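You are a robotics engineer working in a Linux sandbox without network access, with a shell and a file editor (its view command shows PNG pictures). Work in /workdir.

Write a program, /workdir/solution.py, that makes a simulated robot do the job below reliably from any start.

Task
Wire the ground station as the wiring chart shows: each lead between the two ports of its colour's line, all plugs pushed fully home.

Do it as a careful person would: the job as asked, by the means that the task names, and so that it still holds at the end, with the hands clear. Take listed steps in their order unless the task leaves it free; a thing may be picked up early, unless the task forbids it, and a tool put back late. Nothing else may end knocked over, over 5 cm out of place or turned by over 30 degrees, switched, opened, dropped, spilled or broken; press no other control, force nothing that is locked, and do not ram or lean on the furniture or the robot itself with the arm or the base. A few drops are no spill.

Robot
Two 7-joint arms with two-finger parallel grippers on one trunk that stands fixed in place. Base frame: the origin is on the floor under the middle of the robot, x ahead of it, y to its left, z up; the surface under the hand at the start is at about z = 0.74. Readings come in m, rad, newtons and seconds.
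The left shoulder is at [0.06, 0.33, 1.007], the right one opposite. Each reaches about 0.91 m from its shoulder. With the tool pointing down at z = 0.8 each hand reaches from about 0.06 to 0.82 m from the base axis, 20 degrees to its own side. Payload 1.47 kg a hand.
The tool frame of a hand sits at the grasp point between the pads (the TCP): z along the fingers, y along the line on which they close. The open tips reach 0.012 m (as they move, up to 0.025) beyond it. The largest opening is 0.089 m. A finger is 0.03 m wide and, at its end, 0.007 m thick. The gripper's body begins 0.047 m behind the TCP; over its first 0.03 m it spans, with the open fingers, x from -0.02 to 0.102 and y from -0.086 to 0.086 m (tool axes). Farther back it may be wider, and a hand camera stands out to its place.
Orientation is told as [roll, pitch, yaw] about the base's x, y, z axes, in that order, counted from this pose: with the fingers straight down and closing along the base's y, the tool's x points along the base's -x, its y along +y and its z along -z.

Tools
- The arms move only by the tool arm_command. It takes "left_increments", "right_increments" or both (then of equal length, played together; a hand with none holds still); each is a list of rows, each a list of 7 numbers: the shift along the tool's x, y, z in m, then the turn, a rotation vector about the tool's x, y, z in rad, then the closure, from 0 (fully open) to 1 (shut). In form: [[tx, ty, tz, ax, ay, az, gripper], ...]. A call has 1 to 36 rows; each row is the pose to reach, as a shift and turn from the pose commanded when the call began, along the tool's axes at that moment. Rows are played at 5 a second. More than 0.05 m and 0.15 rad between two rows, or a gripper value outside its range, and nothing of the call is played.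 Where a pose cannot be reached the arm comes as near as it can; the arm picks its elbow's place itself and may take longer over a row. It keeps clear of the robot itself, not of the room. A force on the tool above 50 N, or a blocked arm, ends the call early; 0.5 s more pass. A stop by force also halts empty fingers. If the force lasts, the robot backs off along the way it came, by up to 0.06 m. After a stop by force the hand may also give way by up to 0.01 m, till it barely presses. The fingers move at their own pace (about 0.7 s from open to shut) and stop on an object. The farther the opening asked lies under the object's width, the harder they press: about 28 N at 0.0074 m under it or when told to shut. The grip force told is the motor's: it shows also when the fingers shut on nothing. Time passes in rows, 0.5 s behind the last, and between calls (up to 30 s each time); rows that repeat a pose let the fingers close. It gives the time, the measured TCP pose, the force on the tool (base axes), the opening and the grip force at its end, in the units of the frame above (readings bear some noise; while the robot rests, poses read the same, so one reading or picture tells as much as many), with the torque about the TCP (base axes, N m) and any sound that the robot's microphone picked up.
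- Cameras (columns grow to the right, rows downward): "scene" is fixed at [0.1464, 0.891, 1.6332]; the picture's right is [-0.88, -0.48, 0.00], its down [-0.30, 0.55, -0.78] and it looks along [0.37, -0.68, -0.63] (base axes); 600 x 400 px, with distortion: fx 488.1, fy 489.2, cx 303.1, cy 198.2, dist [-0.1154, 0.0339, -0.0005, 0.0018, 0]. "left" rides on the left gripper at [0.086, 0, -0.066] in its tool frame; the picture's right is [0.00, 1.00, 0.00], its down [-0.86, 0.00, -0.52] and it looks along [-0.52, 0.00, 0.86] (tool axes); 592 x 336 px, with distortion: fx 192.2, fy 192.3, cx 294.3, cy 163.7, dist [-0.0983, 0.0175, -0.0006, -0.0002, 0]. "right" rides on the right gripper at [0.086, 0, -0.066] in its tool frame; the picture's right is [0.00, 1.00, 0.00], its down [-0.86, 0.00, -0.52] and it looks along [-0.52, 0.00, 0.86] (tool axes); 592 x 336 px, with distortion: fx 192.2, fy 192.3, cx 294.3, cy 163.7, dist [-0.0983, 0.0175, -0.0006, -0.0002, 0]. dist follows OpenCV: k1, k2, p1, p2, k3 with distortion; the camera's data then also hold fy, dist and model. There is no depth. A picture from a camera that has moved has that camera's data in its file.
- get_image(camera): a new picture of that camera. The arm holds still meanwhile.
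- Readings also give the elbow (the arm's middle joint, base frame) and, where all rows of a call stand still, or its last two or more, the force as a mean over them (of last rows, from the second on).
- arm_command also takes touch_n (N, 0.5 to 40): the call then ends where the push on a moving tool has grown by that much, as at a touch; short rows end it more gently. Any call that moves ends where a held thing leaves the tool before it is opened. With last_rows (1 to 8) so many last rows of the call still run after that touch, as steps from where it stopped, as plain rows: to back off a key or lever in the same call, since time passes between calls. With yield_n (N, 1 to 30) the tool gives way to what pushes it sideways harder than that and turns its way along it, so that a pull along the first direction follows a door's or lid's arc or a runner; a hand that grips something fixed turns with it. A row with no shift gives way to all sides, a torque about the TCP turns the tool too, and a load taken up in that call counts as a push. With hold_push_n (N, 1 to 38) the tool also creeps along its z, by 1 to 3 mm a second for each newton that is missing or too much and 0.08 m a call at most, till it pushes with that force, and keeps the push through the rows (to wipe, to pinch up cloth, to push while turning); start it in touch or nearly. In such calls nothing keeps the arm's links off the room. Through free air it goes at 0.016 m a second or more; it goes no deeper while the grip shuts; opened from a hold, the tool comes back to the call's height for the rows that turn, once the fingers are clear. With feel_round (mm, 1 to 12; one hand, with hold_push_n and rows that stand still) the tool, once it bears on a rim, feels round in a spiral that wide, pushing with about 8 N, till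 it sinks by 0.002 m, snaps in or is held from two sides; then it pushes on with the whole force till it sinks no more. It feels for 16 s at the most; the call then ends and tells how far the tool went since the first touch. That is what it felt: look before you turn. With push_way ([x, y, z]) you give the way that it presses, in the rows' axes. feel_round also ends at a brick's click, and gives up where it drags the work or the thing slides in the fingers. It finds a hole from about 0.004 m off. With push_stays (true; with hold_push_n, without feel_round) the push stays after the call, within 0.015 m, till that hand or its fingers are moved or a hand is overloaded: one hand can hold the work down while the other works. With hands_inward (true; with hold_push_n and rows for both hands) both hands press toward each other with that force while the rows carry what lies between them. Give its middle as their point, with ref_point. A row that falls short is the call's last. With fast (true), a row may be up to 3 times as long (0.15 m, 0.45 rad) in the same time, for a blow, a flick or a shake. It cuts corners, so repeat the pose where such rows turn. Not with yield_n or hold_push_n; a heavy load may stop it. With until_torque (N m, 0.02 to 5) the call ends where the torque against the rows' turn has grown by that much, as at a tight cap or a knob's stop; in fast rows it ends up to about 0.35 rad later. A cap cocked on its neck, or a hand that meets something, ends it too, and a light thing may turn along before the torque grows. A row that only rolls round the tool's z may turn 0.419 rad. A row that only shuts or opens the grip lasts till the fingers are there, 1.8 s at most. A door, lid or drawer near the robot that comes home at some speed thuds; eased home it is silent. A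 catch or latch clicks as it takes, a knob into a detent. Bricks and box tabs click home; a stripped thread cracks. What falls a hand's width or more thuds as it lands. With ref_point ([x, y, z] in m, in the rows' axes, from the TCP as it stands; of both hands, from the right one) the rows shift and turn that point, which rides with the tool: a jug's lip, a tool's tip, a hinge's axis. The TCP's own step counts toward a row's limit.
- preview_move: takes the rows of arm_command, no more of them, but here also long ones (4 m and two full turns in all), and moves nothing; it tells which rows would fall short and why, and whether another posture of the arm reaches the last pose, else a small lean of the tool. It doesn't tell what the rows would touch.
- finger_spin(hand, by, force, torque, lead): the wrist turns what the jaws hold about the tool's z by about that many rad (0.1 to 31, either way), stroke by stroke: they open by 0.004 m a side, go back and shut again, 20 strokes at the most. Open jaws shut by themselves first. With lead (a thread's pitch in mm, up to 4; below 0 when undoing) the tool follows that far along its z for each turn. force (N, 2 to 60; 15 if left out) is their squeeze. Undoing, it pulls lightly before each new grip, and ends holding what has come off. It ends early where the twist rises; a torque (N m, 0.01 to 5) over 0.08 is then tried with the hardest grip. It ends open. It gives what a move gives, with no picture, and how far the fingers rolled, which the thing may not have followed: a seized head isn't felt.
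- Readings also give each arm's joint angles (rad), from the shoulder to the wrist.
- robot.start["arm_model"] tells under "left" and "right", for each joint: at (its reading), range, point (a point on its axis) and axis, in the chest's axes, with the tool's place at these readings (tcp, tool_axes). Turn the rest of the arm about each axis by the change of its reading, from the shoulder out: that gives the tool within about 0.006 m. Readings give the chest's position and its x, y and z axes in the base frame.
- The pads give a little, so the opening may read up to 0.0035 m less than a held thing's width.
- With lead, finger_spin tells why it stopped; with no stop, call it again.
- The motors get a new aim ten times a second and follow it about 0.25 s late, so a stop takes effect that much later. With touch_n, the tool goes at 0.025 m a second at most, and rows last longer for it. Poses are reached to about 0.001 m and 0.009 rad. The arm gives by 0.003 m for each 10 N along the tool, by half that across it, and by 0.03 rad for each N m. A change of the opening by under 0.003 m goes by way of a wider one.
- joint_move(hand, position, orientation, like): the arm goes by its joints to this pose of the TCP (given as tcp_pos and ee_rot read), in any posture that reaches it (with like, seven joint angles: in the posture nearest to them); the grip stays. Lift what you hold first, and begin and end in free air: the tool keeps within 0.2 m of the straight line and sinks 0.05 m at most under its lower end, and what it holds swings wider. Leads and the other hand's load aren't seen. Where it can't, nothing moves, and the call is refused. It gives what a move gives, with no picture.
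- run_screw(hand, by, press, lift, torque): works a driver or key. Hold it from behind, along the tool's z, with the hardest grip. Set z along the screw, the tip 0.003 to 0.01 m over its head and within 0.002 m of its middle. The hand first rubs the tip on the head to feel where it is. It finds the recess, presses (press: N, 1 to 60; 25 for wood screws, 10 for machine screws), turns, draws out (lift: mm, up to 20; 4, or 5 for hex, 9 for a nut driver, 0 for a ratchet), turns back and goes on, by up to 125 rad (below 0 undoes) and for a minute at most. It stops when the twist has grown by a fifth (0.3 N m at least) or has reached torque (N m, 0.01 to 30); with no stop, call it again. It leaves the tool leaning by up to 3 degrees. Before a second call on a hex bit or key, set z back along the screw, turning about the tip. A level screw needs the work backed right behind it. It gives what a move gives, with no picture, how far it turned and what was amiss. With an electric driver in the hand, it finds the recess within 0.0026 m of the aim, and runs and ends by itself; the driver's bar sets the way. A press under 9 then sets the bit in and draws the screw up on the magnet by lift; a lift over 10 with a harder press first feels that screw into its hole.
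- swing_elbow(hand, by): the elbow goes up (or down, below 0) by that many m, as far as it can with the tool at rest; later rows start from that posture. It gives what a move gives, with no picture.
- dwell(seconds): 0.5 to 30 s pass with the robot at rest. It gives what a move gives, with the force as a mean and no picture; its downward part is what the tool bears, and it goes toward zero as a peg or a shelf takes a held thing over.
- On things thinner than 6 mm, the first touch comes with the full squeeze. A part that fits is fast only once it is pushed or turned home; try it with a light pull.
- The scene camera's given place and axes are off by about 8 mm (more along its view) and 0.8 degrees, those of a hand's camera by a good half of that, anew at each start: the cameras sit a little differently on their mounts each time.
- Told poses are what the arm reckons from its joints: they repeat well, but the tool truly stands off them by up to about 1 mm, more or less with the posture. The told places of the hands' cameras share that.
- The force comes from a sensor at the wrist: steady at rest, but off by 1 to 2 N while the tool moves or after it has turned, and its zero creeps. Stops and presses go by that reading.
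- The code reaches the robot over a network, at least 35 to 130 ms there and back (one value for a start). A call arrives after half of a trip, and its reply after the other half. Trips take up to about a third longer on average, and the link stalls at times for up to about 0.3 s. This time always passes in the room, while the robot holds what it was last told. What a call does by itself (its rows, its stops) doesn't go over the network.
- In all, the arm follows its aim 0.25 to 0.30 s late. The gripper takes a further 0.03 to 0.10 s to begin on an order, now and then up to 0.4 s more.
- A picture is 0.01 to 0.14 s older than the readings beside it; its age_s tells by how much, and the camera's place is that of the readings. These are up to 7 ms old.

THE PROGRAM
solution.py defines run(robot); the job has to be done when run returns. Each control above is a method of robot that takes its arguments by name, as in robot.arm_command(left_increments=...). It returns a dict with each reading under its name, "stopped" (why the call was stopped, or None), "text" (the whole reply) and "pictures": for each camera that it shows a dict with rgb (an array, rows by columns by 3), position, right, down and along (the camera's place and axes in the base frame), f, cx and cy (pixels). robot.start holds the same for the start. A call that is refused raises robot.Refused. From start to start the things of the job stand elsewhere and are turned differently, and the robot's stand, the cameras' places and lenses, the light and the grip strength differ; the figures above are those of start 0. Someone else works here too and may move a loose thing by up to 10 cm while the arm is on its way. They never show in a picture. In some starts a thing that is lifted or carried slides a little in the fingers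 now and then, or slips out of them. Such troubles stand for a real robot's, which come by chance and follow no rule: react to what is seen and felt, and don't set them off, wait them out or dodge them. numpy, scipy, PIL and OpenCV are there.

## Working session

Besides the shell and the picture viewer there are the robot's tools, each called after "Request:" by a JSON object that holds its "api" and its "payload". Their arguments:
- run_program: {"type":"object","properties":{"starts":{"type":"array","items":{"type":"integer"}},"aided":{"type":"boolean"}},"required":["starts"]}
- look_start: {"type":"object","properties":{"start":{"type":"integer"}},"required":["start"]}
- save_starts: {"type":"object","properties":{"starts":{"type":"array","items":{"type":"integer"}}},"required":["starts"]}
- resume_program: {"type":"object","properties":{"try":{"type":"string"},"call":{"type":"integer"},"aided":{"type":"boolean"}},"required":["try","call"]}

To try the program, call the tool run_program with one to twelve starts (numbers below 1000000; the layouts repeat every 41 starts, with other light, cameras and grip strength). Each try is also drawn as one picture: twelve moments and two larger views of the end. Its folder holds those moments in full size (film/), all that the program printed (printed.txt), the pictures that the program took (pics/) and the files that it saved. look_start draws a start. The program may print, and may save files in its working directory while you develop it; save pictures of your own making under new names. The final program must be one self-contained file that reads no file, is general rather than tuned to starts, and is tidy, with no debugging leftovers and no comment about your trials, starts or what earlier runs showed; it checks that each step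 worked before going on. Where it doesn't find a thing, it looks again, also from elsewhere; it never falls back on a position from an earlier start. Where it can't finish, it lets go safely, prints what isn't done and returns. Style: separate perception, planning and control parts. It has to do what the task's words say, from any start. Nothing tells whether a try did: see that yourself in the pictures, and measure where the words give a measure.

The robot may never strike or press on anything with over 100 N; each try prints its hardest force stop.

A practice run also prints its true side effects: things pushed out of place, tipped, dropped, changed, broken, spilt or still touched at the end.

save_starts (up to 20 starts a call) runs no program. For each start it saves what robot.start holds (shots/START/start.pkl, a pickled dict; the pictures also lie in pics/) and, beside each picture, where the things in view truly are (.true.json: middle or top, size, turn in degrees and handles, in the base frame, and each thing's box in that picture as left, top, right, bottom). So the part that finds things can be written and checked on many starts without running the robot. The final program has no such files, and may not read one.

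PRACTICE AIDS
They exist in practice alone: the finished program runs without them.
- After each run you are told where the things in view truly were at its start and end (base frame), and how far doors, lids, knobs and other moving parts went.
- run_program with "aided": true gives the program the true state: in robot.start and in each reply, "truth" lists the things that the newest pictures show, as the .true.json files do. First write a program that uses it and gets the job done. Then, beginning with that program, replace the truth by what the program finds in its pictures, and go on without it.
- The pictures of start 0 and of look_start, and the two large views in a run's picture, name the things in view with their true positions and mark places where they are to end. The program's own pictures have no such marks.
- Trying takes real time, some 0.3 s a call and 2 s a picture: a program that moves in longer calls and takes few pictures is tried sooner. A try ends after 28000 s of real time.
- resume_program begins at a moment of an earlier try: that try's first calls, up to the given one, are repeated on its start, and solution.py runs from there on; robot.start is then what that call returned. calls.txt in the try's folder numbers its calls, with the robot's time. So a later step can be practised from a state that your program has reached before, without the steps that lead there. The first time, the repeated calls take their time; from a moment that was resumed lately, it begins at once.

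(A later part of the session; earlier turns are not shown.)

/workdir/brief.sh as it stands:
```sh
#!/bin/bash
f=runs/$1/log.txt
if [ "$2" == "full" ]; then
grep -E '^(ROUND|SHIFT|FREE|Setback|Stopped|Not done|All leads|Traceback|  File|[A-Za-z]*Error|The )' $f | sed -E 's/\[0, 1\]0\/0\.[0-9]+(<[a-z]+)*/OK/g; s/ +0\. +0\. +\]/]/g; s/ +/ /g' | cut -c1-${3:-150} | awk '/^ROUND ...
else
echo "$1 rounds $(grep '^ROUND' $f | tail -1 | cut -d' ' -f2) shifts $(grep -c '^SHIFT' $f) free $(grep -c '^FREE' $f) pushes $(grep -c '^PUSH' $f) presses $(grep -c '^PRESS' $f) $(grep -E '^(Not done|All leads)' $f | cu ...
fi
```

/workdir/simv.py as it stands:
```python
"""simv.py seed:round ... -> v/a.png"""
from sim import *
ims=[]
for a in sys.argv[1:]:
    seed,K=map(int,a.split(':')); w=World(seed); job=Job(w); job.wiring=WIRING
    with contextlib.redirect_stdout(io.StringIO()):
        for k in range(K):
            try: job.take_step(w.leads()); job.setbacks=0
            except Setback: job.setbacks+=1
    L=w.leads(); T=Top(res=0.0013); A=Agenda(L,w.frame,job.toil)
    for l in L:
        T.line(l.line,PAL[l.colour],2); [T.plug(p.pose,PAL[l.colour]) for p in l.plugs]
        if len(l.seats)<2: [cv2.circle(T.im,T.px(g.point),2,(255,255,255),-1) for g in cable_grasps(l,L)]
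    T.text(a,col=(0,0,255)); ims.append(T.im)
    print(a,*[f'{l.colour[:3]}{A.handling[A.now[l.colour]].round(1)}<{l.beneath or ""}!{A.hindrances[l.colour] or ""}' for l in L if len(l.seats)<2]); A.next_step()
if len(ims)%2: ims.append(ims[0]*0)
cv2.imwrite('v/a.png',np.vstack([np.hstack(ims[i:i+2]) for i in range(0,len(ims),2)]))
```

Request:
{"api": "run_program", "payload": {"starts": [94,56,96,125,41,42,45,46,47,50,51,52]}}

```text
start 94: the program ran to its end; ended at 1545 s after 1049 calls; force stops 0; side effects: none; picture: runs/018_start94/film.png
truly, at the start (base frame, m): red lead middle [0.329, 0.003, 0.744]; red plug middle [0.45, 0.039, 0.746], turned -82.0 degrees; red plug middle [0.45, -0.01, 0.746], turned -88.0 degrees; blue lead middle [0.334, -0.209, 0.743]; blue plug middle [0.457, -0.189, 0.746], turned -93.0 degrees; blue plug middle [0.454, -0.241, 0.746], turned -93.0 degrees; black lead middle [0.333, 0.072, 0.743]; black plug middle [0.436, 0.157, 0.746], turned -61.0 degrees; black plug middle [0.442, 0.106, 0.746], turned -56.0 degrees; yellow lead middle [0.342, -0.072, 0.744]; yellow plug middle [0.466, -0.093, 0.746], turned -111.0 degrees; yellow plug middle [0.449, -0.142, 0.746], turned -112.0 degrees; green lead middle [0.294, 0.303, 0.743]; green plug middle [0.417, 0.272, 0.746], turned -116.0 degrees; green plug middle [0.394, 0.226, 0.746], turned -116.0 degrees; signal booster middle [0.33, 0.454, 0.769], turned -90.0 degrees
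truly, at the end (base frame, m): red lead middle [0.407, 0.119, 0.756]; red plug middle [0.525, 0.086, 0.774], turned 90.0 degrees; red plug middle [0.525, 0.16, 0.774], turned 90.0 degrees; blue lead middle [0.42, 0.161, 0.76]; blue plug middle [0.525, 0.28, 0.774], turned -90.0 degrees; blue plug middle [0.525, 0.042, 0.774], turned -90.0 degrees; black lead middle [0.425, -0.13, 0.757]; black plug middle [0.525, -0.002, 0.774], turned -90.0 degrees; black plug middle [0.525, -0.258, 0.774], turned -90.0 degrees; yellow lead middle [0.44, 0.083, 0.764]; yellow plug middle [0.527, 0.236, 0.774], turned -90.0 degrees; yellow plug middle [0.527, -0.07, 0.774], turned -90.0 degrees; green lead middle [0.406, -0.156, 0.756]; green plug middle [0.527, -0.114, 0.774], turned -90.0 degrees; green plug middle [0.527, -0.21, 0.774], turned -90.0 degrees; signal booster middle [0.33, 0.454, 0.769], turned -90.0 degrees

start 56: the program ran to its end; ended at 1157 s after 869 calls; force stops 0; side effects: none; picture: runs/018_start56/film.png
truly, at the start (base frame, m): red lead middle [0.336, -0.03, 0.743]; red plug middle [0.442, 0.034, 0.746], turned -71.0 degrees; red plug middle [0.459, -0.015, 0.746], turned -71.0 degrees; blue lead middle [0.258, -0.193, 0.743]; blue plug middle [0.382, -0.18, 0.746], turned -96.0 degrees; blue plug middle [0.376, -0.232, 0.746], turned -96.0 degrees; black lead middle [0.339, 0.127, 0.743]; black plug middle [0.458, 0.162, 0.746], turned -86.0 degrees; black plug middle [0.462, 0.11, 0.746], turned -86.0 degrees; yellow lead middle [0.368, -0.172, 0.743]; yellow plug middle [0.487, -0.13, 0.746], turned -83.0 degrees; yellow plug middle [0.494, -0.182, 0.746], turned -83.0 degrees; green lead middle [0.273, 0.239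, 0.743]; green plug middle [0.398, 0.263, 0.746], turned -91.0 degrees; green plug middle [0.397, 0.211, 0.746], turned -91.0 degrees; wiring chart middle [0.77, 0.053, 0.903], turned -90.0 degrees
truly, at the end (base frame, m): red lead middle [0.406, 0.122, 0.754]; red plug middle [0.525, 0.16, 0.774], turned -89.0 degrees; red plug middle [0.525, 0.086, 0.774], turned -89.0 degrees; blue lead middle [0.42, 0.16, 0.76]; blue plug middle [0.525, 0.28, 0.774], turned -90.0 degrees; blue plug middle [0.525, 0.042, 0.774], turned -90.0 degrees; black lead middle [0.424, -0.129, 0.761]; black plug middle [0.525, -0.002, 0.774], turned -90.0 degrees; black plug middle [0.525, -0.258, 0.774], turned -90.0 degrees; yellow lead middle [0.439, 0.083, 0.762]; yellow plug middle [0.527, 0.236, 0.774], turned -89.0 degrees; yellow plug middle [0.527, -0.07, 0.774], turned -90.0 degrees; green lead middle [0.406, -0.159, 0.755]; green plug middle [0.527, -0.114, 0.774], turned -90.0 degrees; green plug middle [0.527, -0.21, 0.774], turned -90.0 degrees; signal booster middle [0.33, 0.454, 0.769], turned -90.0 degrees

start 96: the program ran to its end; ended at 1160 s after 874 calls; force stops 0; side effects: none; picture: runs/018_start96/film.png
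truly, at the start (base frame, m): red lead middle [0.421, -0.016, 0.744]; red plug middle [0.528, 0.043, 0.746], turned -74.0 degrees; red plug middle [0.543, -0.008, 0.746], turned -74.0 degrees; blue lead middle [0.424, -0.292, 0.743]; blue plug middle [0.541, -0.251, 0.746], turned -83.0 degrees; blue plug middle [0.548, -0.303, 0.746], turned -83.0 degrees; black lead middle [0.326, 0.132, 0.745]; black plug middle [0.45, 0.126, 0.746], turned -105.0 degrees; black plug middle [0.436, 0.075, 0.746], turned -105.0 degrees; yellow lead middle [0.295, -0.02, 0.742]; yellow plug middle [0.419, 0.006, 0.746], turned -90.0 degrees; yellow plug middle [0.419, -0.047, 0.746], turned -90.0 degrees; green lead middle [0.357, 0.149, 0.743]; green plug middle [0.454, 0.231, 0.746], turned -61.0 degrees; green plug middle [0.479, 0.185, 0.746], turned -61.0 degrees; signal booster middle [0.38, 0.454, 0.769], turned -90.0 degrees
truly, at the end (base frame, m): red lead middle [0.457, 0.126, 0.754]; red plug middle [0.575, 0.16, 0.774], turned -89.0 degrees; red plug middle [0.575, 0.086, 0.774], turned -89.0 degrees; blue lead middle [0.47, 0.16, 0.76]; blue plug middle [0.575, 0.28, 0.774], turned -89.0 degrees; blue plug middle [0.574, 0.042, 0.774], turned -89.0 degrees; black lead middle [0.475, -0.129, 0.757]; black plug middle [0.575, -0.002, 0.774], turned -91.0 degrees; black plug middle [0.575, -0.258, 0.774], turned -90.0 degrees; yellow lead middle [0.489, 0.084, 0.765]; yellow plug middle [0.577, -0.07, 0.774], turned 89.0 degrees; yellow plug middle [0.577, 0.236, 0.774], turned 91.0 degrees; green lead middle [0.456, -0.16, 0.757]; green plug middle [0.577, -0.114, 0.774], turned -90.0 degrees; green plug middle [0.577, -0.21, 0.774], turned -90.0 degrees; signal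 booster middle [0.38, 0.454, 0.769], turned -90.0 degrees

start 125: the program ran to its end; ended at 1171 s after 895 calls; force stops 0; side effects: none; picture: runs/018_start125/film.png
truly, at the start (base frame, m): red lead middle [0.312, 0.022, 0.743]; red plug middle [0.437, 0.02, 0.746], turned -103.0 degrees; red plug middle [0.425, -0.031, 0.746], turned -103.0 degrees; blue lead middle [0.308, -0.171, 0.744]; blue plug middle [0.429, -0.205, 0.746], turned -117.0 degrees; blue plug middle [0.402, -0.25, 0.746], turned -114.0 degrees; black lead middle [0.332, 0.159, 0.743]; black plug middle [0.456, 0.16, 0.746], turned -101.0 degrees; black plug middle [0.446, 0.109, 0.746], turned -101.0 degrees; yellow lead middle [0.316, -0.139, 0.744]; yellow plug middle [0.436, -0.1, 0.746], turned -86.0 degrees; yellow plug middle [0.442, -0.152, 0.746], turned -86.0 degrees; green lead middle [0.33, 0.259, 0.743]; green plug middle [0.455, 0.278, 0.746], turned -93.0 degrees; green plug middle [0.452, 0.226, 0.746], turned -93.0 degrees; wiring chart middle [0.777, 0.074, 0.903], turned -88.0 degrees
truly, at the end (base frame, m): red lead middle [0.405, 0.125, 0.756]; red plug middle [0.525, 0.16, 0.774], turned -89.0 degrees; red plug middle [0.525, 0.086, 0.774], turned -89.0 degrees; blue lead middle [0.42, 0.161, 0.761]; blue plug middle [0.525, 0.28, 0.774], turned -90.0 degrees; blue plug middle [0.525, 0.042, 0.774], turned -89.0 degrees; black lead middle [0.424, -0.132, 0.763]; black plug middle [0.525, -0.002, 0.775], turned -90.0 degrees; black plug middle [0.525, -0.258, 0.773], turned -90.0 degrees; yellow lead middle [0.444, 0.077, 0.773]; yellow plug middle [0.527, 0.236, 0.774], turned -90.0 degrees; yellow plug middle [0.527, -0.07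, 0.774], turned -90.0 degrees; green lead middle [0.406, -0.16, 0.755]; green plug middle [0.527, -0.114, 0.774], turned -90.0 degrees; green plug middle [0.527, -0.21, 0.774], turned -90.0 degrees; wiring chart middle [0.777, 0.074, 0.903], turned -88.0 degrees

start 41: the program ran to its end; ended at 1094 s after 788 calls; force stops 0; side effects: none; picture: runs/018_start41/film.png
truly, at the start (base frame, m): red lead middle [0.386, -0.045, 0.744]; red plug middle [0.499, 0.007, 0.746], turned -76.0 degrees; red plug middle [0.509, -0.043, 0.746], turned -81.0 degrees; blue lead middle [0.464, -0.324, 0.742]; blue plug middle [0.551, -0.236, 0.746], turned -57.0 degrees; blue plug middle [0.579, -0.279, 0.746], turned -57.0 degrees; black lead middle [0.394, 0.113, 0.743]; black plug middle [0.506, 0.167, 0.746], turned -76.0 degrees; black plug middle [0.519, 0.116, 0.746], turned -76.0 degrees; yellow lead middle [0.467, -0.045, 0.743]; yellow plug middle [0.587, 0.001, 0.746], turned -81.0 degrees; yellow plug middle [0.592, -0.05, 0.746], turned -79.0 degrees; green lead middle [0.468, 0.249, 0.743]; green plug middle [0.592, 0.276, 0.746], turned -90.0 degrees; green plug middle [0.592, 0.224, 0.746], turned -90.0 degrees; signal booster middle [0.43, 0.454, 0.769], turned -90.0 degrees
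truly, at the end (base frame, m): red lead middle [0.506, 0.128, 0.754]; red plug middle [0.625, 0.16, 0.774], turned -90.0 degrees; red plug middle [0.625, 0.086, 0.773], turned -90.0 degrees; blue lead middle [0.52, 0.162, 0.76]; blue plug middle [0.625, 0.28, 0.774], turned -90.0 degrees; blue plug middle [0.625, 0.042, 0.774], turned -90.0 degrees; black lead middle [0.525, -0.13, 0.757]; black plug middle [0.625, -0.002, 0.774], turned -90.0 degrees; black plug middle [0.625, -0.258, 0.774], turned -90.0 degrees; yellow lead middle [0.54, 0.083, 0.762]; yellow plug middle [0.627, 0.236, 0.774], turned -90.0 degrees; yellow plug middle [0.627, -0.07, 0.774], turned -90.0 degrees; green lead middle [0.506, -0.165, 0.757]; green plug middle [0.627, -0.114, 0.774], turned -90.0 degrees; green plug middle [0.627, -0.21, 0.774], turned -89.0 degrees

start 42: the program ran to its end; ended at 1127 s after 851 calls; force stops 0; side effects: none; picture: runs/018_start42/film.png
truly, at the start (base frame, m): red lead middle [0.342, 0.082, 0.743]; red plug middle [0.467, 0.077, 0.746], turned -105.0 degrees; red plug middle [0.454, 0.026, 0.746], turned -105.0 degrees; blue lead middle [0.345, -0.225, 0.743]; blue plug middle [0.434, -0.137, 0.746], turned -57.0 degrees; blue plug middle [0.462, -0.181, 0.746], turned -57.0 degrees; black lead middle [0.415, 0.102, 0.743]; black plug middle [0.536, 0.116, 0.746], turned -95.0 degrees; black plug middle [0.532, 0.064, 0.746], turned -95.0 degrees; yellow lead middle [0.356, -0.104, 0.743]; yellow plug middle [0.464, -0.04, 0.746], turned -71.0 degrees; yellow plug middle [0.481, -0.089, 0.746], turned -71.0 degrees; green lead middle [0.264, 0.185, 0.741]; green plug middle [0.385, 0.221, 0.746], turned -86.0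 degrees; green plug middle [0.389, 0.169, 0.746], turned -86.0 degrees; signal booster middle [0.38, 0.504, 0.769], turned -90.0 degrees
truly, at the end (base frame, m): red lead middle [0.456, 0.176, 0.754]; red plug middle [0.575, 0.21, 0.774], turned -90.0 degrees; red plug middle [0.575, 0.136, 0.774], turned -90.0 degrees; blue lead middle [0.47, 0.211, 0.761]; blue plug middle [0.575, 0.33, 0.775], turned -90.0 degrees; blue plug middle [0.575, 0.092, 0.774], turned -91.0 degrees; black lead middle [0.474, -0.079, 0.761]; black plug middle [0.575, 0.048, 0.774], turned -91.0 degrees; black plug middle [0.575, -0.208, 0.774], turned -91.0 degrees; yellow lead middle [0.489, 0.133, 0.762]; yellow plug middle [0.577, 0.286, 0.774], turned -90.0 degrees; yellow plug middle [0.577, -0.02, 0.774], turned -91.0 degrees; green lead middle [0.456, -0.106, 0.755]; green plug middle [0.577, -0.064, 0.774], turned -90.0 degrees; green plug middle [0.577, -0.16, 0.774], turned -91.0 degrees; wiring chart middle [0.819, 0.111, 0.903], turned -94.0 degrees

start 45: the program ran to its end; ended at 1222 s after 897 calls; force stops 0; side effects: none; picture: runs/018_start45/film.png
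truly, at the start (base frame, m): red lead middle [0.353, 0.039, 0.743]; red plug middle [0.466, 0.09, 0.746], turned -78.0 degrees; red plug middle [0.477, 0.04, 0.746], turned -78.0 degrees; blue lead middle [0.307, -0.191, 0.743]; blue plug middle [0.424, -0.15, 0.746], turned -83.0 degrees; blue plug middle [0.431, -0.202, 0.746], turned -83.0 degrees; black lead middle [0.411, 0.201, 0.743]; black plug middle [0.534, 0.186, 0.746], turned -109.0 degrees; black plug middle [0.517, 0.136, 0.746], turned -109.0 degrees; yellow lead middle [0.398, -0.099, 0.743]; yellow plug middle [0.517, -0.058, 0.746], turned -83.0 degrees; yellow plug middle [0.524, -0.11, 0.746], turned -83.0 degrees; green lead middle [0.413, 0.265, 0.743]; green plug middle [0.532, 0.306, 0.746], turned -82.0 degrees; green plug middle [0.539, 0.255, 0.746], turned -86.0 degrees; signal booster middle [0.38, 0.504, 0.769], turned -90.0 degrees
truly, at the end (base frame, m): red lead middle [0.456, 0.176, 0.755]; red plug middle [0.575, 0.21, 0.774], turned -89.0 degrees; red plug middle [0.575, 0.136, 0.774], turned -90.0 degrees; blue lead middle [0.47, 0.21, 0.76]; blue plug middle [0.575, 0.33, 0.774], turned -89.0 degrees; blue plug middle [0.575, 0.092, 0.774], turned -89.0 degrees; black lead middle [0.473, -0.083, 0.763]; black plug middle [0.575, 0.048, 0.774], turned -89.0 degrees; black plug middle [0.575, -0.208, 0.774], turned -90.0 degrees; yellow lead middle [0.489, 0.133, 0.764]; yellow plug middle [0.577, 0.286, 0.774], turned -89.0 degrees; yellow plug middle [0.577, -0.02, 0.774], turned -90.0 degrees; green lead middle [0.456, -0.11, 0.759]; green plug middle [0.577, -0.16, 0.774], turned 90.0 degrees; green plug middle [0.577, -0.064, 0.774], turned 91.0 degrees

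start 46: the program ran to its end; ended at 997 s after 753 calls; force stops 0; side effects: none; picture: runs/018_start46/film.png
truly, at the start (base frame, m): red lead middle [0.333, 0.145, 0.743]; red plug middle [0.447, 0.096, 0.746], turned -121.0 degrees; red plug middle [0.418, 0.053, 0.746], turned -127.0 degrees; blue lead middle [0.265, -0.012, 0.744]; blue plug middle [0.393, -0.023, 0.746], turned -102.0 degrees; blue plug middle [0.37, -0.069, 0.746], turned -109.0 degrees; black lead middle [0.295, 0.245, 0.743]; black plug middle [0.418, 0.208, 0.746], turned -111.0 degrees; black plug middle [0.392, 0.178, 0.746], turned -114.0 degrees; yellow lead middle [0.353, 0.012, 0.743]; yellow plug middle [0.479, -0.011, 0.746], turned -112.0 degrees; yellow plug middle [0.457, -0.057, 0.746], turned -110.0 degrees; green lead middle [0.342, 0.349, 0.743]; green plug middle [0.462, 0.403, 0.746], turned -74.0 degrees; green plug middle [0.462, 0.349, 0.746], turned -70.0 degrees; signal booster middle [0.33, 0.554, 0.769], turned -90.0 degrees
truly, at the end (base frame, m): red lead middle [0.405, 0.228, 0.755]; red plug middle [0.525, 0.26, 0.774], turned -90.0 degrees; red plug middle [0.525, 0.186, 0.774], turned -91.0 degrees; blue lead middle [0.421, 0.262, 0.756]; blue plug middle [0.525, 0.38, 0.774], turned -90.0 degrees; blue plug middle [0.525, 0.142, 0.774], turned -91.0 degrees; black lead middle [0.424, -0.03, 0.761]; black plug middle [0.525, 0.098, 0.774], turned -90.0 degrees; black plug middle [0.525, -0.158, 0.774], turned -90.0 degrees; yellow lead middle [0.439, 0.183, 0.763]; yellow plug middle [0.527, 0.336, 0.774], turned -90.0 degrees; yellow plug middle [0.527, 0.03, 0.774], turned -90.0 degrees; green lead middle [0.406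, -0.06, 0.756]; green plug middle [0.527, -0.014, 0.774], turned -90.0 degrees; green plug middle [0.527, -0.11, 0.774], turned -90.0 degrees; wiring chart middle [0.771, 0.173, 0.903], turned -91.0 degrees

start 47: the program ran to its end; ended at 1081 s after 785 calls; force stops 0; side effects: none; picture: runs/018_start47/film.png
truly, at the start (base frame, m): red lead middle [0.474, 0.183, 0.743]; red plug middle [0.588, 0.136, 0.746], turned -125.0 degrees; red plug middle [0.559, 0.092, 0.746], turned -125.0 degrees; blue lead middle [0.431, -0.203, 0.743]; blue plug middle [0.544, -0.15, 0.746], turned -77.0 degrees; blue plug middle [0.556, -0.201, 0.746], turned -77.0 degrees; black lead middle [0.389, 0.204, 0.744]; black plug middle [0.511, 0.225, 0.746], turned -92.0 degrees; black plug middle [0.509, 0.173, 0.746], turned -93.0 degrees; yellow lead middle [0.407, 0.06, 0.743]; yellow plug middle [0.529, 0.026, 0.746], turned -117.0 degrees; yellow plug middle [0.505, -0.02, 0.746], turned -117.0 degrees; green lead middle [0.43, 0.391, 0.743]; green plug middle [0.555, 0.408, 0.746], turned -94.0 degrees; green plug middle [0.552, 0.356, 0.746], turned -94.0 degrees; signal booster middle [0.43, 0.554, 0.769], turned -90.0 degrees
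truly, at the end (base frame, m): red lead middle [0.505, 0.224, 0.754]; red plug middle [0.625, 0.26, 0.774], turned -89.0 degrees; red plug middle [0.625, 0.186, 0.774], turned -89.0 degrees; blue lead middle [0.52, 0.26, 0.76]; blue plug middle [0.625, 0.38, 0.774], turned -89.0 degrees; blue plug middle [0.625, 0.142, 0.774], turned -89.0 degrees; black lead middle [0.523, -0.031, 0.761]; black plug middle [0.625, 0.098, 0.774], turned -89.0 degrees; black plug middle [0.625, -0.158, 0.774], turned -90.0 degrees; yellow lead middle [0.539, 0.182, 0.762]; yellow plug middle [0.627, 0.336, 0.774], turned -89.0 degrees; yellow plug middle [0.627, 0.03, 0.774], turned -90.0 degrees; green lead middle [0.506, -0.059, 0.756]; green plug middle [0.627, -0.014, 0.774], turned -90.0 degrees; green plug middle [0.627, -0.11, 0.774], turned -90.0 degrees; signal booster middle [0.43, 0.554, 0.769], turned -90.0 degrees

start 50: the program ran to its end; ended at 1313 s after 923 calls; force stops 0; side effects: none; picture: runs/018_start50/film.png
truly, at the start (base frame, m): red lead middle [0.393, 0.025, 0.744]; red plug middle [0.517, 0.012, 0.746], turned -109.0 degrees; red plug middle [0.5, -0.037, 0.746], turned -108.0 degrees; blue lead middle [0.337, -0.165, 0.745]; blue plug middle [0.47, -0.189, 0.746], turned -105.0 degrees; blue plug middle [0.427, -0.233, 0.746], turned -106.0 degrees; black lead middle [0.351, 0.076, 0.743]; black plug middle [0.448, 0.152, 0.746], turned -62.0 degrees; black plug middle [0.47, 0.11, 0.746], turned -71.0 degrees; yellow lead middle [0.341, -0.142, 0.743]; yellow plug middle [0.458, -0.099, 0.746], turned -81.0 degrees; yellow plug middle [0.468, -0.15, 0.746], turned -86.0 degrees; green lead middle [0.405, 0.196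, 0.743]; green plug middle [0.498, 0.282, 0.746], turned -59.0 degrees; green plug middle [0.524, 0.237, 0.746], turned -59.0 degrees; signal booster middle [0.38, 0.454, 0.769], turned -90.0 degrees
truly, at the end (base frame, m): red lead middle [0.456, 0.126, 0.755]; red plug middle [0.575, 0.16, 0.774], turned -90.0 degrees; red plug middle [0.575, 0.086, 0.774], turned -90.0 degrees; blue lead middle [0.47, 0.161, 0.759]; blue plug middle [0.575, 0.28, 0.774], turned -90.0 degrees; blue plug middle [0.575, 0.042, 0.774], turned -90.0 degrees; black lead middle [0.474, -0.13, 0.76]; black plug middle [0.575, -0.002, 0.774], turned -90.0 degrees; black plug middle [0.575, -0.258, 0.774], turned -89.0 degrees; yellow lead middle [0.489, 0.083, 0.765]; yellow plug middle [0.577, 0.236, 0.774], turned -90.0 degrees; yellow plug middle [0.577, -0.07, 0.774], turned -90.0 degrees; green lead middle [0.456, -0.16, 0.755]; green plug middle [0.577, -0.114, 0.774], turned -90.0 degrees; green plug middle [0.577, -0.21, 0.774], turned -90.0 degrees

start 51: the program ran to its end; ended at 1164 s after 852 calls; force stops 0; side effects: none; picture: runs/018_start51/film.png
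truly, at the start (base frame, m): red lead middle [0.357, -0.029, 0.743]; red plug middle [0.476, 0.008, 0.746], turned -85.0 degrees; red plug middle [0.48, -0.044, 0.746], turned -85.0 degrees; blue lead middle [0.285, -0.137, 0.742]; blue plug middle [0.402, -0.18, 0.746], turned -122.0 degrees; blue plug middle [0.374, -0.224, 0.746], turned -122.0 degrees; black lead middle [0.339, 0.129, 0.743]; black plug middle [0.463, 0.138, 0.746], turned -98.0 degrees; black plug middle [0.456, 0.087, 0.746], turned -98.0 degrees; yellow lead middle [0.376, -0.175, 0.747]; yellow plug middle [0.485, -0.116, 0.746], turned -72.0 degrees; yellow plug middle [0.501, -0.165, 0.746], turned -72.0 degrees; green lead middle [0.37, 0.31, 0.743]; green plug middle [0.495, 0.286, 0.746], turned -113.0 degrees; green plug middle [0.474, 0.238, 0.746], turned -113.0 degrees; signal booster middle [0.38, 0.454, 0.769], turned -90.0 degrees
truly, at the end (base frame, m): red lead middle [0.456, 0.126, 0.755]; red plug middle [0.575, 0.16, 0.774], turned -90.0 degrees; red plug middle [0.575, 0.086, 0.774], turned -90.0 degrees; blue lead middle [0.47, 0.161, 0.76]; blue plug middle [0.575, 0.28, 0.774], turned -90.0 degrees; blue plug middle [0.575, 0.042, 0.774], turned -90.0 degrees; black lead middle [0.475, -0.129, 0.756]; black plug middle [0.575, -0.002, 0.774], turned -91.0 degrees; black plug middle [0.575, -0.258, 0.774], turned -90.0 degrees; yellow lead middle [0.489, 0.083, 0.764]; yellow plug middle [0.577, 0.236, 0.774], turned -90.0 degrees; yellow plug middle [0.577, -0.07, 0.774], turned -90.0 degrees; green lead middle [0.456, -0.164, 0.757]; green plug middle [0.577, -0.114, 0.774], turned -90.0 degrees; green plug middle [0.577, -0.21, 0.774], turned -90.0 degrees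; signal booster middle [0.38, 0.454, 0.769], turned -90.0 degrees

start 52: the program ran to its end; ended at 1300 s after 937 calls; force stops 0; side effects: none; picture: runs/018_start52/film.png
truly, at the start (base frame, m): red lead middle [0.446, -0.018, 0.743]; red plug middle [0.555, 0.041, 0.746], turned -74.0 degrees; red plug middle [0.57, -0.009, 0.746], turned -74.0 degrees; blue lead middle [0.448, -0.163, 0.745]; blue plug middle [0.574, -0.191, 0.746], turned -112.0 degrees; blue plug middle [0.543, -0.231, 0.746], turned -106.0 degrees; black lead middle [0.464, 0.098, 0.743]; black plug middle [0.576, 0.152, 0.746], turned -76.0 degrees; black plug middle [0.588, 0.101, 0.746], turned -76.0 degrees; yellow lead middle [0.455, -0.132, 0.743]; yellow plug middle [0.568, -0.078, 0.746], turned -77.0 degrees; yellow plug middle [0.582, -0.128, 0.746], turned -77.0 degrees; green lead middle [0.468, 0.34, 0.743]; green plug middle [0.591, 0.312, 0.746], turned -115.0 degrees; green plug middle [0.569, 0.265, 0.746], turned -115.0 degrees; signal booster middle [0.43, 0.454, 0.769], turned -90.0 degrees
truly, at the end (base frame, m): red lead middle [0.506, 0.126, 0.754]; red plug middle [0.625, 0.16, 0.774], turned -89.0 degrees; red plug middle [0.625, 0.086, 0.774], turned -89.0 degrees; blue lead middle [0.52, 0.16, 0.76]; blue plug middle [0.625, 0.28, 0.774], turned -89.0 degrees; blue plug middle [0.625, 0.042, 0.774], turned -89.0 degrees; black lead middle [0.524, -0.129, 0.76]; black plug middle [0.625, -0.002, 0.774], turned -91.0 degrees; black plug middle [0.625, -0.258, 0.774], turned -91.0 degrees; yellow lead middle [0.539, 0.083, 0.761]; yellow plug middle [0.627, 0.236, 0.774], turned -89.0 degrees; yellow plug middle [0.627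, -0.069, 0.774], turned -91.0 degrees; green lead middle [0.506, -0.162, 0.755]; green plug middle [0.627, -0.114, 0.774], turned -91.0 degrees; green plug middle [0.627, -0.21, 0.774], turned -90.0 degrees; blue element middle [0.43, 0.556, 0.764], turned -90.0 degrees
```

```bash
cd /workdir; for d in runs/018_*; do ./brief.sh $(basename $d); done; cat /tmp/sim1.txt
```

```text
018_start125 rounds 19 shifts 7 free 1 pushes 22 presses 10 All leads
018_start41 rounds 17 shifts 6 free 0 pushes 20 presses 11 All leads
018_start42 rounds 19 shifts 8 free 0 pushes 21 presses 10 All leads 1 the fingers shut to 0.0 mm.
018_start45 rounds 19 shifts 7 free 1 pushes 20 presses 10 All leads 1 a finger came down on something. 1 the fingers shut to 0.0 mm.
018_start46 rounds 16 shifts 5 free 0 pushes 21 presses 10 All leads
018_start47 rounds 17 shifts 6 free 0 pushes 20 presses 10 All leads
018_start50 rounds 21 shifts 9 free 1 pushes 21 presses 10 All leads
018_start51 rounds 19 shifts 7 free 1 pushes 21 presses 10 All leads
018_start52 rounds 21 shifts 8 free 2 pushes 22 presses 12 All leads
018_start56 rounds 20 shifts 7 free 2 pushes 20 presses 10 All leads 1 the fingers shut to 0.0 mm.
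018_start94 rounds 22 shifts 11 free 0 pushes 20 presses 10 All leads
018_start96 rounds 19 shifts 6 free 1 pushes 20 presses 10 All leads 1 the black plug is no longer where it was seen.
112 28 [ 0.535 -0.09 ] ! red>(-0.28,0.18,0.0) bla>(-0.28,-0.28,0.0) yel>(-0.30,0.04,-0.4) red1 red0 yel1 yel0 blu>(-0.30,0.12,0.0) bla1 bla0 blu>(-0.30,0.12,0.0) blu>(-0.30,0.12,0.0) blu>(-0.30,0.12,0.0) blu>(-0.30,0.12,0.0) blu>(-0.30,0.12,0.0) blu>(-0.30,0.12,0.0) blu>(-0.30,0.12,0.0) blu>(-0.30,0.12,0.0) blu>(-0.30,0.12,0.0) gre~ gre>(-0.28,-0.16,-0.4) gre0 gre1 ! blu>(-0.33,0.20,0.4) blu0 blu1
155 39 [0.535 0.01 ] blu>(-0.28,0.28,0.0) bla>(-0.30,-0.28,0.0) gre>(-0.33,-0.20,-0.4) red0 red1 blu0 blu1 ! yel>(-0.30,-0.08,0.0) yel1 yel0 gre>(-0.33,-0.14,0.0) gre0 gre1 bla1 blaHIND blaHIND blaHIND blaHIND ! blaHIND blaHIND blaHIND blaHIND blaHIND blaHIND blaHIND blaHIND blaHIND blaHIND blaHIND blaHIND blaHIND blaHIND blaHIND blaHIND blaHIND blaHIND blaHIND blaHIND
216 39 [0.635 0.11 ] blu>(-0.33,0.20,-0.4) gre>(-0.30,-0.20,0.0) gre0 gre1 blu>(-0.30,0.26,0.0) yel>(-0.30,-0.14,0.0) red0 bla>(-0.30,-0.28,0.0)UNDER red1 blu0 blu1 yel>(-0.33,0.04,-0.4) yel1 yel0 bla1 blaHIND blaHIND blaHIND blaHIND ! blaHIND blaHIND blaHIND blaHIND blaHIND blaHIND blaHIND blaHIND blaHIND blaHIND ! blaHIND blaHIND blaHIND blaHIND blaHIND blaHIND blaHIND blaHIND blaHIND
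217 39 [0.635 0.11 ] yel>(-0.30,-0.10,0.4) gre>(-0.30,-0.24,0.4) gre0 gre1 yel>(-0.30,0.24,0.0) bla>(-0.30,-0.20,0.4) red0 red1 ! yel0 yelHIND yelHIND yelHIND yelHIND yelHIND yelHIND yelHIND yelHIND yelHIND yelHIND yelHIND yelHIND yelHIND yelHIND yelHIND yelHIND ! yelHIND yelHIND yelHIND yelHIND yelHIND yelHIND yelHIND yelHIND yelHIND yelHIND yelHIND yelHIND yelHIND
221 39 [0.585 0.01 ] gre>(-0.30,-0.14,0.0) ! blu>(-0.30,0.24,-0.4) bla>(-0.33,-0.28,0.0) blu1 blu0 gre>(-0.30,0.28,0.0) yel>(-0.33,0.16,0.4) red0 ! red1 yel>(-0.30,-0.08,0.0) yel1 yel0 gre>(-0.33,-0.14,0.0) gre0 gre1 bla1 blaHIND blaHIND ! blaHIND blaHIND blaHIND blaHIND blaHIND blaHIND blaHIND blaHIND blaHIND blaHIND blaHIND blaHIND blaHIND blaHIND blaHIND blaHIND blaHIND blaHIND blaHIND
261 39 [0.585 0.01 ] gre>(-0.30,0.28,0.0) bla>(-0.33,-0.28,0.0) ! red>(-0.30,0.08,0.0) red1 red0 yel>(-0.30,-0.02,0.0) ! blu>(-0.30,0.14,0.0) gre>(-0.28,-0.16,0.0) gre0 gre1 yel>(-0.33,0.04,-0.4) blu1 blu0 ! yel1 ! yel0 bla1 blaHIND blaHIND blaHIND ! blaHIND blaHIND blaHIND blaHIND blaHIND blaHIND blaHIND blaHIND blaHIND blaHIND blaHIND blaHIND blaHIND blaHIND blaHIND blaHIND
301 39 [0.535 0.01 ] yel>(-0.28,0.20,-0.4) red>(-0.33,-0.02,-0.4) bla>(-0.30,-0.26,0.0) yel>(-0.28,0.06,0.0) gre>(-0.30,0.20,0.4) yel1 yel0 red>(-0.30,0.08,0.0) red>(-0.30,0.08,0.0) red>(-0.30,0.08,0.0) red>(-0.30,0.08,0.0) red>(-0.30,0.08,0.0) red>(-0.30,0.08,0.0) red>(-0.30,0.08,0.0) red>(-0.30,0.08,0.0) red>(-0.30,0.08,0.0) red>(-0.30,0.08,0.0) red>(-0.30,0.08,0.0) red>(-0.30,0.08,0.0) red>(-0.30,0.08,0.0) red>(-0.30,0.08,0.0) red>(-0
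305 26 [0.535 0.06 ] bla>(-0.30,0.20,0.4) red0 red1 yel>(-0.30,-0.08,0.0) yel1 yel0 bla>(-0.33,-0.12,0.4) blu>(-0.30,0.10,0.0) bla0 bla1 blu>(-0.30,0.10,0.0) blu>(-0.30,0.10,0.0) blu>(-0.30,0.10,0.0) blu>(-0.30,0.10,0.0) blu>(-0.30,0.10,0.0) blu>(-0.30,0.10,0.0) blu>(-0.30,0.10,0.0) blu>(-0.30,0.10,0.0) blu>(-0.30,0.10,0.0) gre~ gre>(-0.28,-0.16,-0.4) gre0 gre1 blu>(-0.30,0.20,0.4) blu0 blu1
312 39 [0.535 0.01 ] gre~ bla>(-0.30,-0.28,0.0) red0UNDER red1 ! gre>(-0.33,0.06,-0.4) blu>(-0.30,0.26,0.0) blu0 blu1 gre>(-0.30,0.20,0.4) yel~ yel>(-0.30,-0.08,0.0) ! yel1 yel0 gre>(-0.33,-0.14,0.0) gre0 gre1 bla1 blaHIND blaHIND blaHIND blaHIND blaHIND blaHIND blaHIND blaHIND blaHIND blaHIND blaHIND blaHIND blaHIND blaHIND blaHIND blaHIND blaHIND ! blaHIND blaHIND blaHIND
314 39 [0.585 0.11 ] bla>(-0.33,-0.28,0.0) red0 red1 yel>(-0.30,-0.02,0.0) blu>(-0.33,0.20,-0.4) gre>(-0.28,-0.16,0.0) blu>(-0.33,0.20,0.4) ! gre0 gre1 yel1 yel0 blu0 blu1 bla1 blaHIND blaHIND blaHIND blaHIND blaHIND blaHIND blaHIND blaHIND blaHIND blaHIND blaHIND blaHIND blaHIND blaHIND blaHIND ! blaHIND blaHIND blaHIND blaHIND blaHIND blaHIND blaHIND ! blaHIND
328 39 [0.535 0.11 ] bla>(-0.30,-0.26,0.0) red0 red1 gre>(-0.30,0.28,0.0) bla>(-0.30,-0.02,0.0) blu>(-0.30,0.12,0.0) blu>(-0.30,0.12,0.0) blu>(-0.30,0.12,0.0) blu>(-0.30,0.12,0.0) blu>(-0.30,0.12,0.0) blu>(-0.30,0.12,0.0) blu>(-0.30,0.12,0.0) blu>(-0.30,0.12,0.0) blu>(-0.30,0.12,0.0) blu>(-0.30,0.12,0.0) blu>(-0.30,0.12,0.0) blu>(-0.30,0.12,0.0) blu>(-0.30,0.12,0.0) blu>(-0.30,0.12,0.0) blu>(-0.30,0.12,0.0) ! blu>(-0.30,0.12,0.0) blu>(-0
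336 39 [0.585 0.11 ] bla>(-0.33,-0.28,0.0) red0 red1 gre>(-0.33,0.06,-0.4) blu>(-0.30,0.26,0.0) yel>(-0.28,0.14,0.0) gre>(-0.30,-0.14,0.0) gre0 gre1 yel>(-0.30,-0.02,0.0) yel1 yel0 blu0 blu1 bla1 blaHIND blaHIND blaHIND blaHIND blaHIND blaHIND blaHIND blaHIND blaHIND blaHIND blaHIND blaHIND blaHIND blaHIND blaHIND blaHIND blaHIND blaHIND blaHIND blaHIND blaHIND blaHIND blaHIND blaHIND blaHIND
19.5625 [(13, 3), (14, 5), (15, 9), (16, 23), (17, 25), (18, 42), (19, 47), (20, 28), (21, 15), (22, 24), (23, 6), (24, 1), (26, 1), (28, 1), (39, 10)] {'FAR': [184, 257], 'CROSS': [], 'UNDER': [152, 216, 312, 333], 'OVER': [], 'HIND': [155, 216, 217, 221, 261, 312, 314, 336], 'STUCK': [], 'FREE': [102, 105, 106, 111, 113, 120, 121, 123, 125, 127, 130, 132, 136, 139, 142, 145, 154, 156, 157, 159, 160, 167, 168, 169, 172, 173, 178, 179, 184, 190, 192, 199, 204, 210, 218, 219, 226, 227, 232, 234, 238, 242, 246, 248, 253, 262, 267, 271, 273, 275, 276, 284, 288, 290, 296, 298, 301, 303, 309, 313, 317, 319, 320, 321, 326, 329, 330]}
```

```bash
cd /workdir && cp -r src src_v3 && python3 simv.py 155:16 216:17 217:11 261:18 | cut -c1-200
```

```text
155:16 bla[100. 100.]<!{'green', 'place'}
AGENDA 1.04 black:seat0
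216:17 bla[100. 100.]<!{'green', 'place'}
AGENDA 2.08 black:seat0
217:11 yel[100. 100.]<!{'yellow', 'place'} blu[100.   0.]<! bla[0. 0.]<!{'green'}
AGENDA 5.4 yellow:seat1 blue:(-0.305,0.00,0.0) blue:(-0.328,0.20,0.4) blue:seat0 black:(-0.280,-0.22,0.0) black:seat1
261:18 yel[100. 100.]<!{'place'} bla[100.   0.]<!
AGENDA 2.48 yellow:seat0 black:seat1
```

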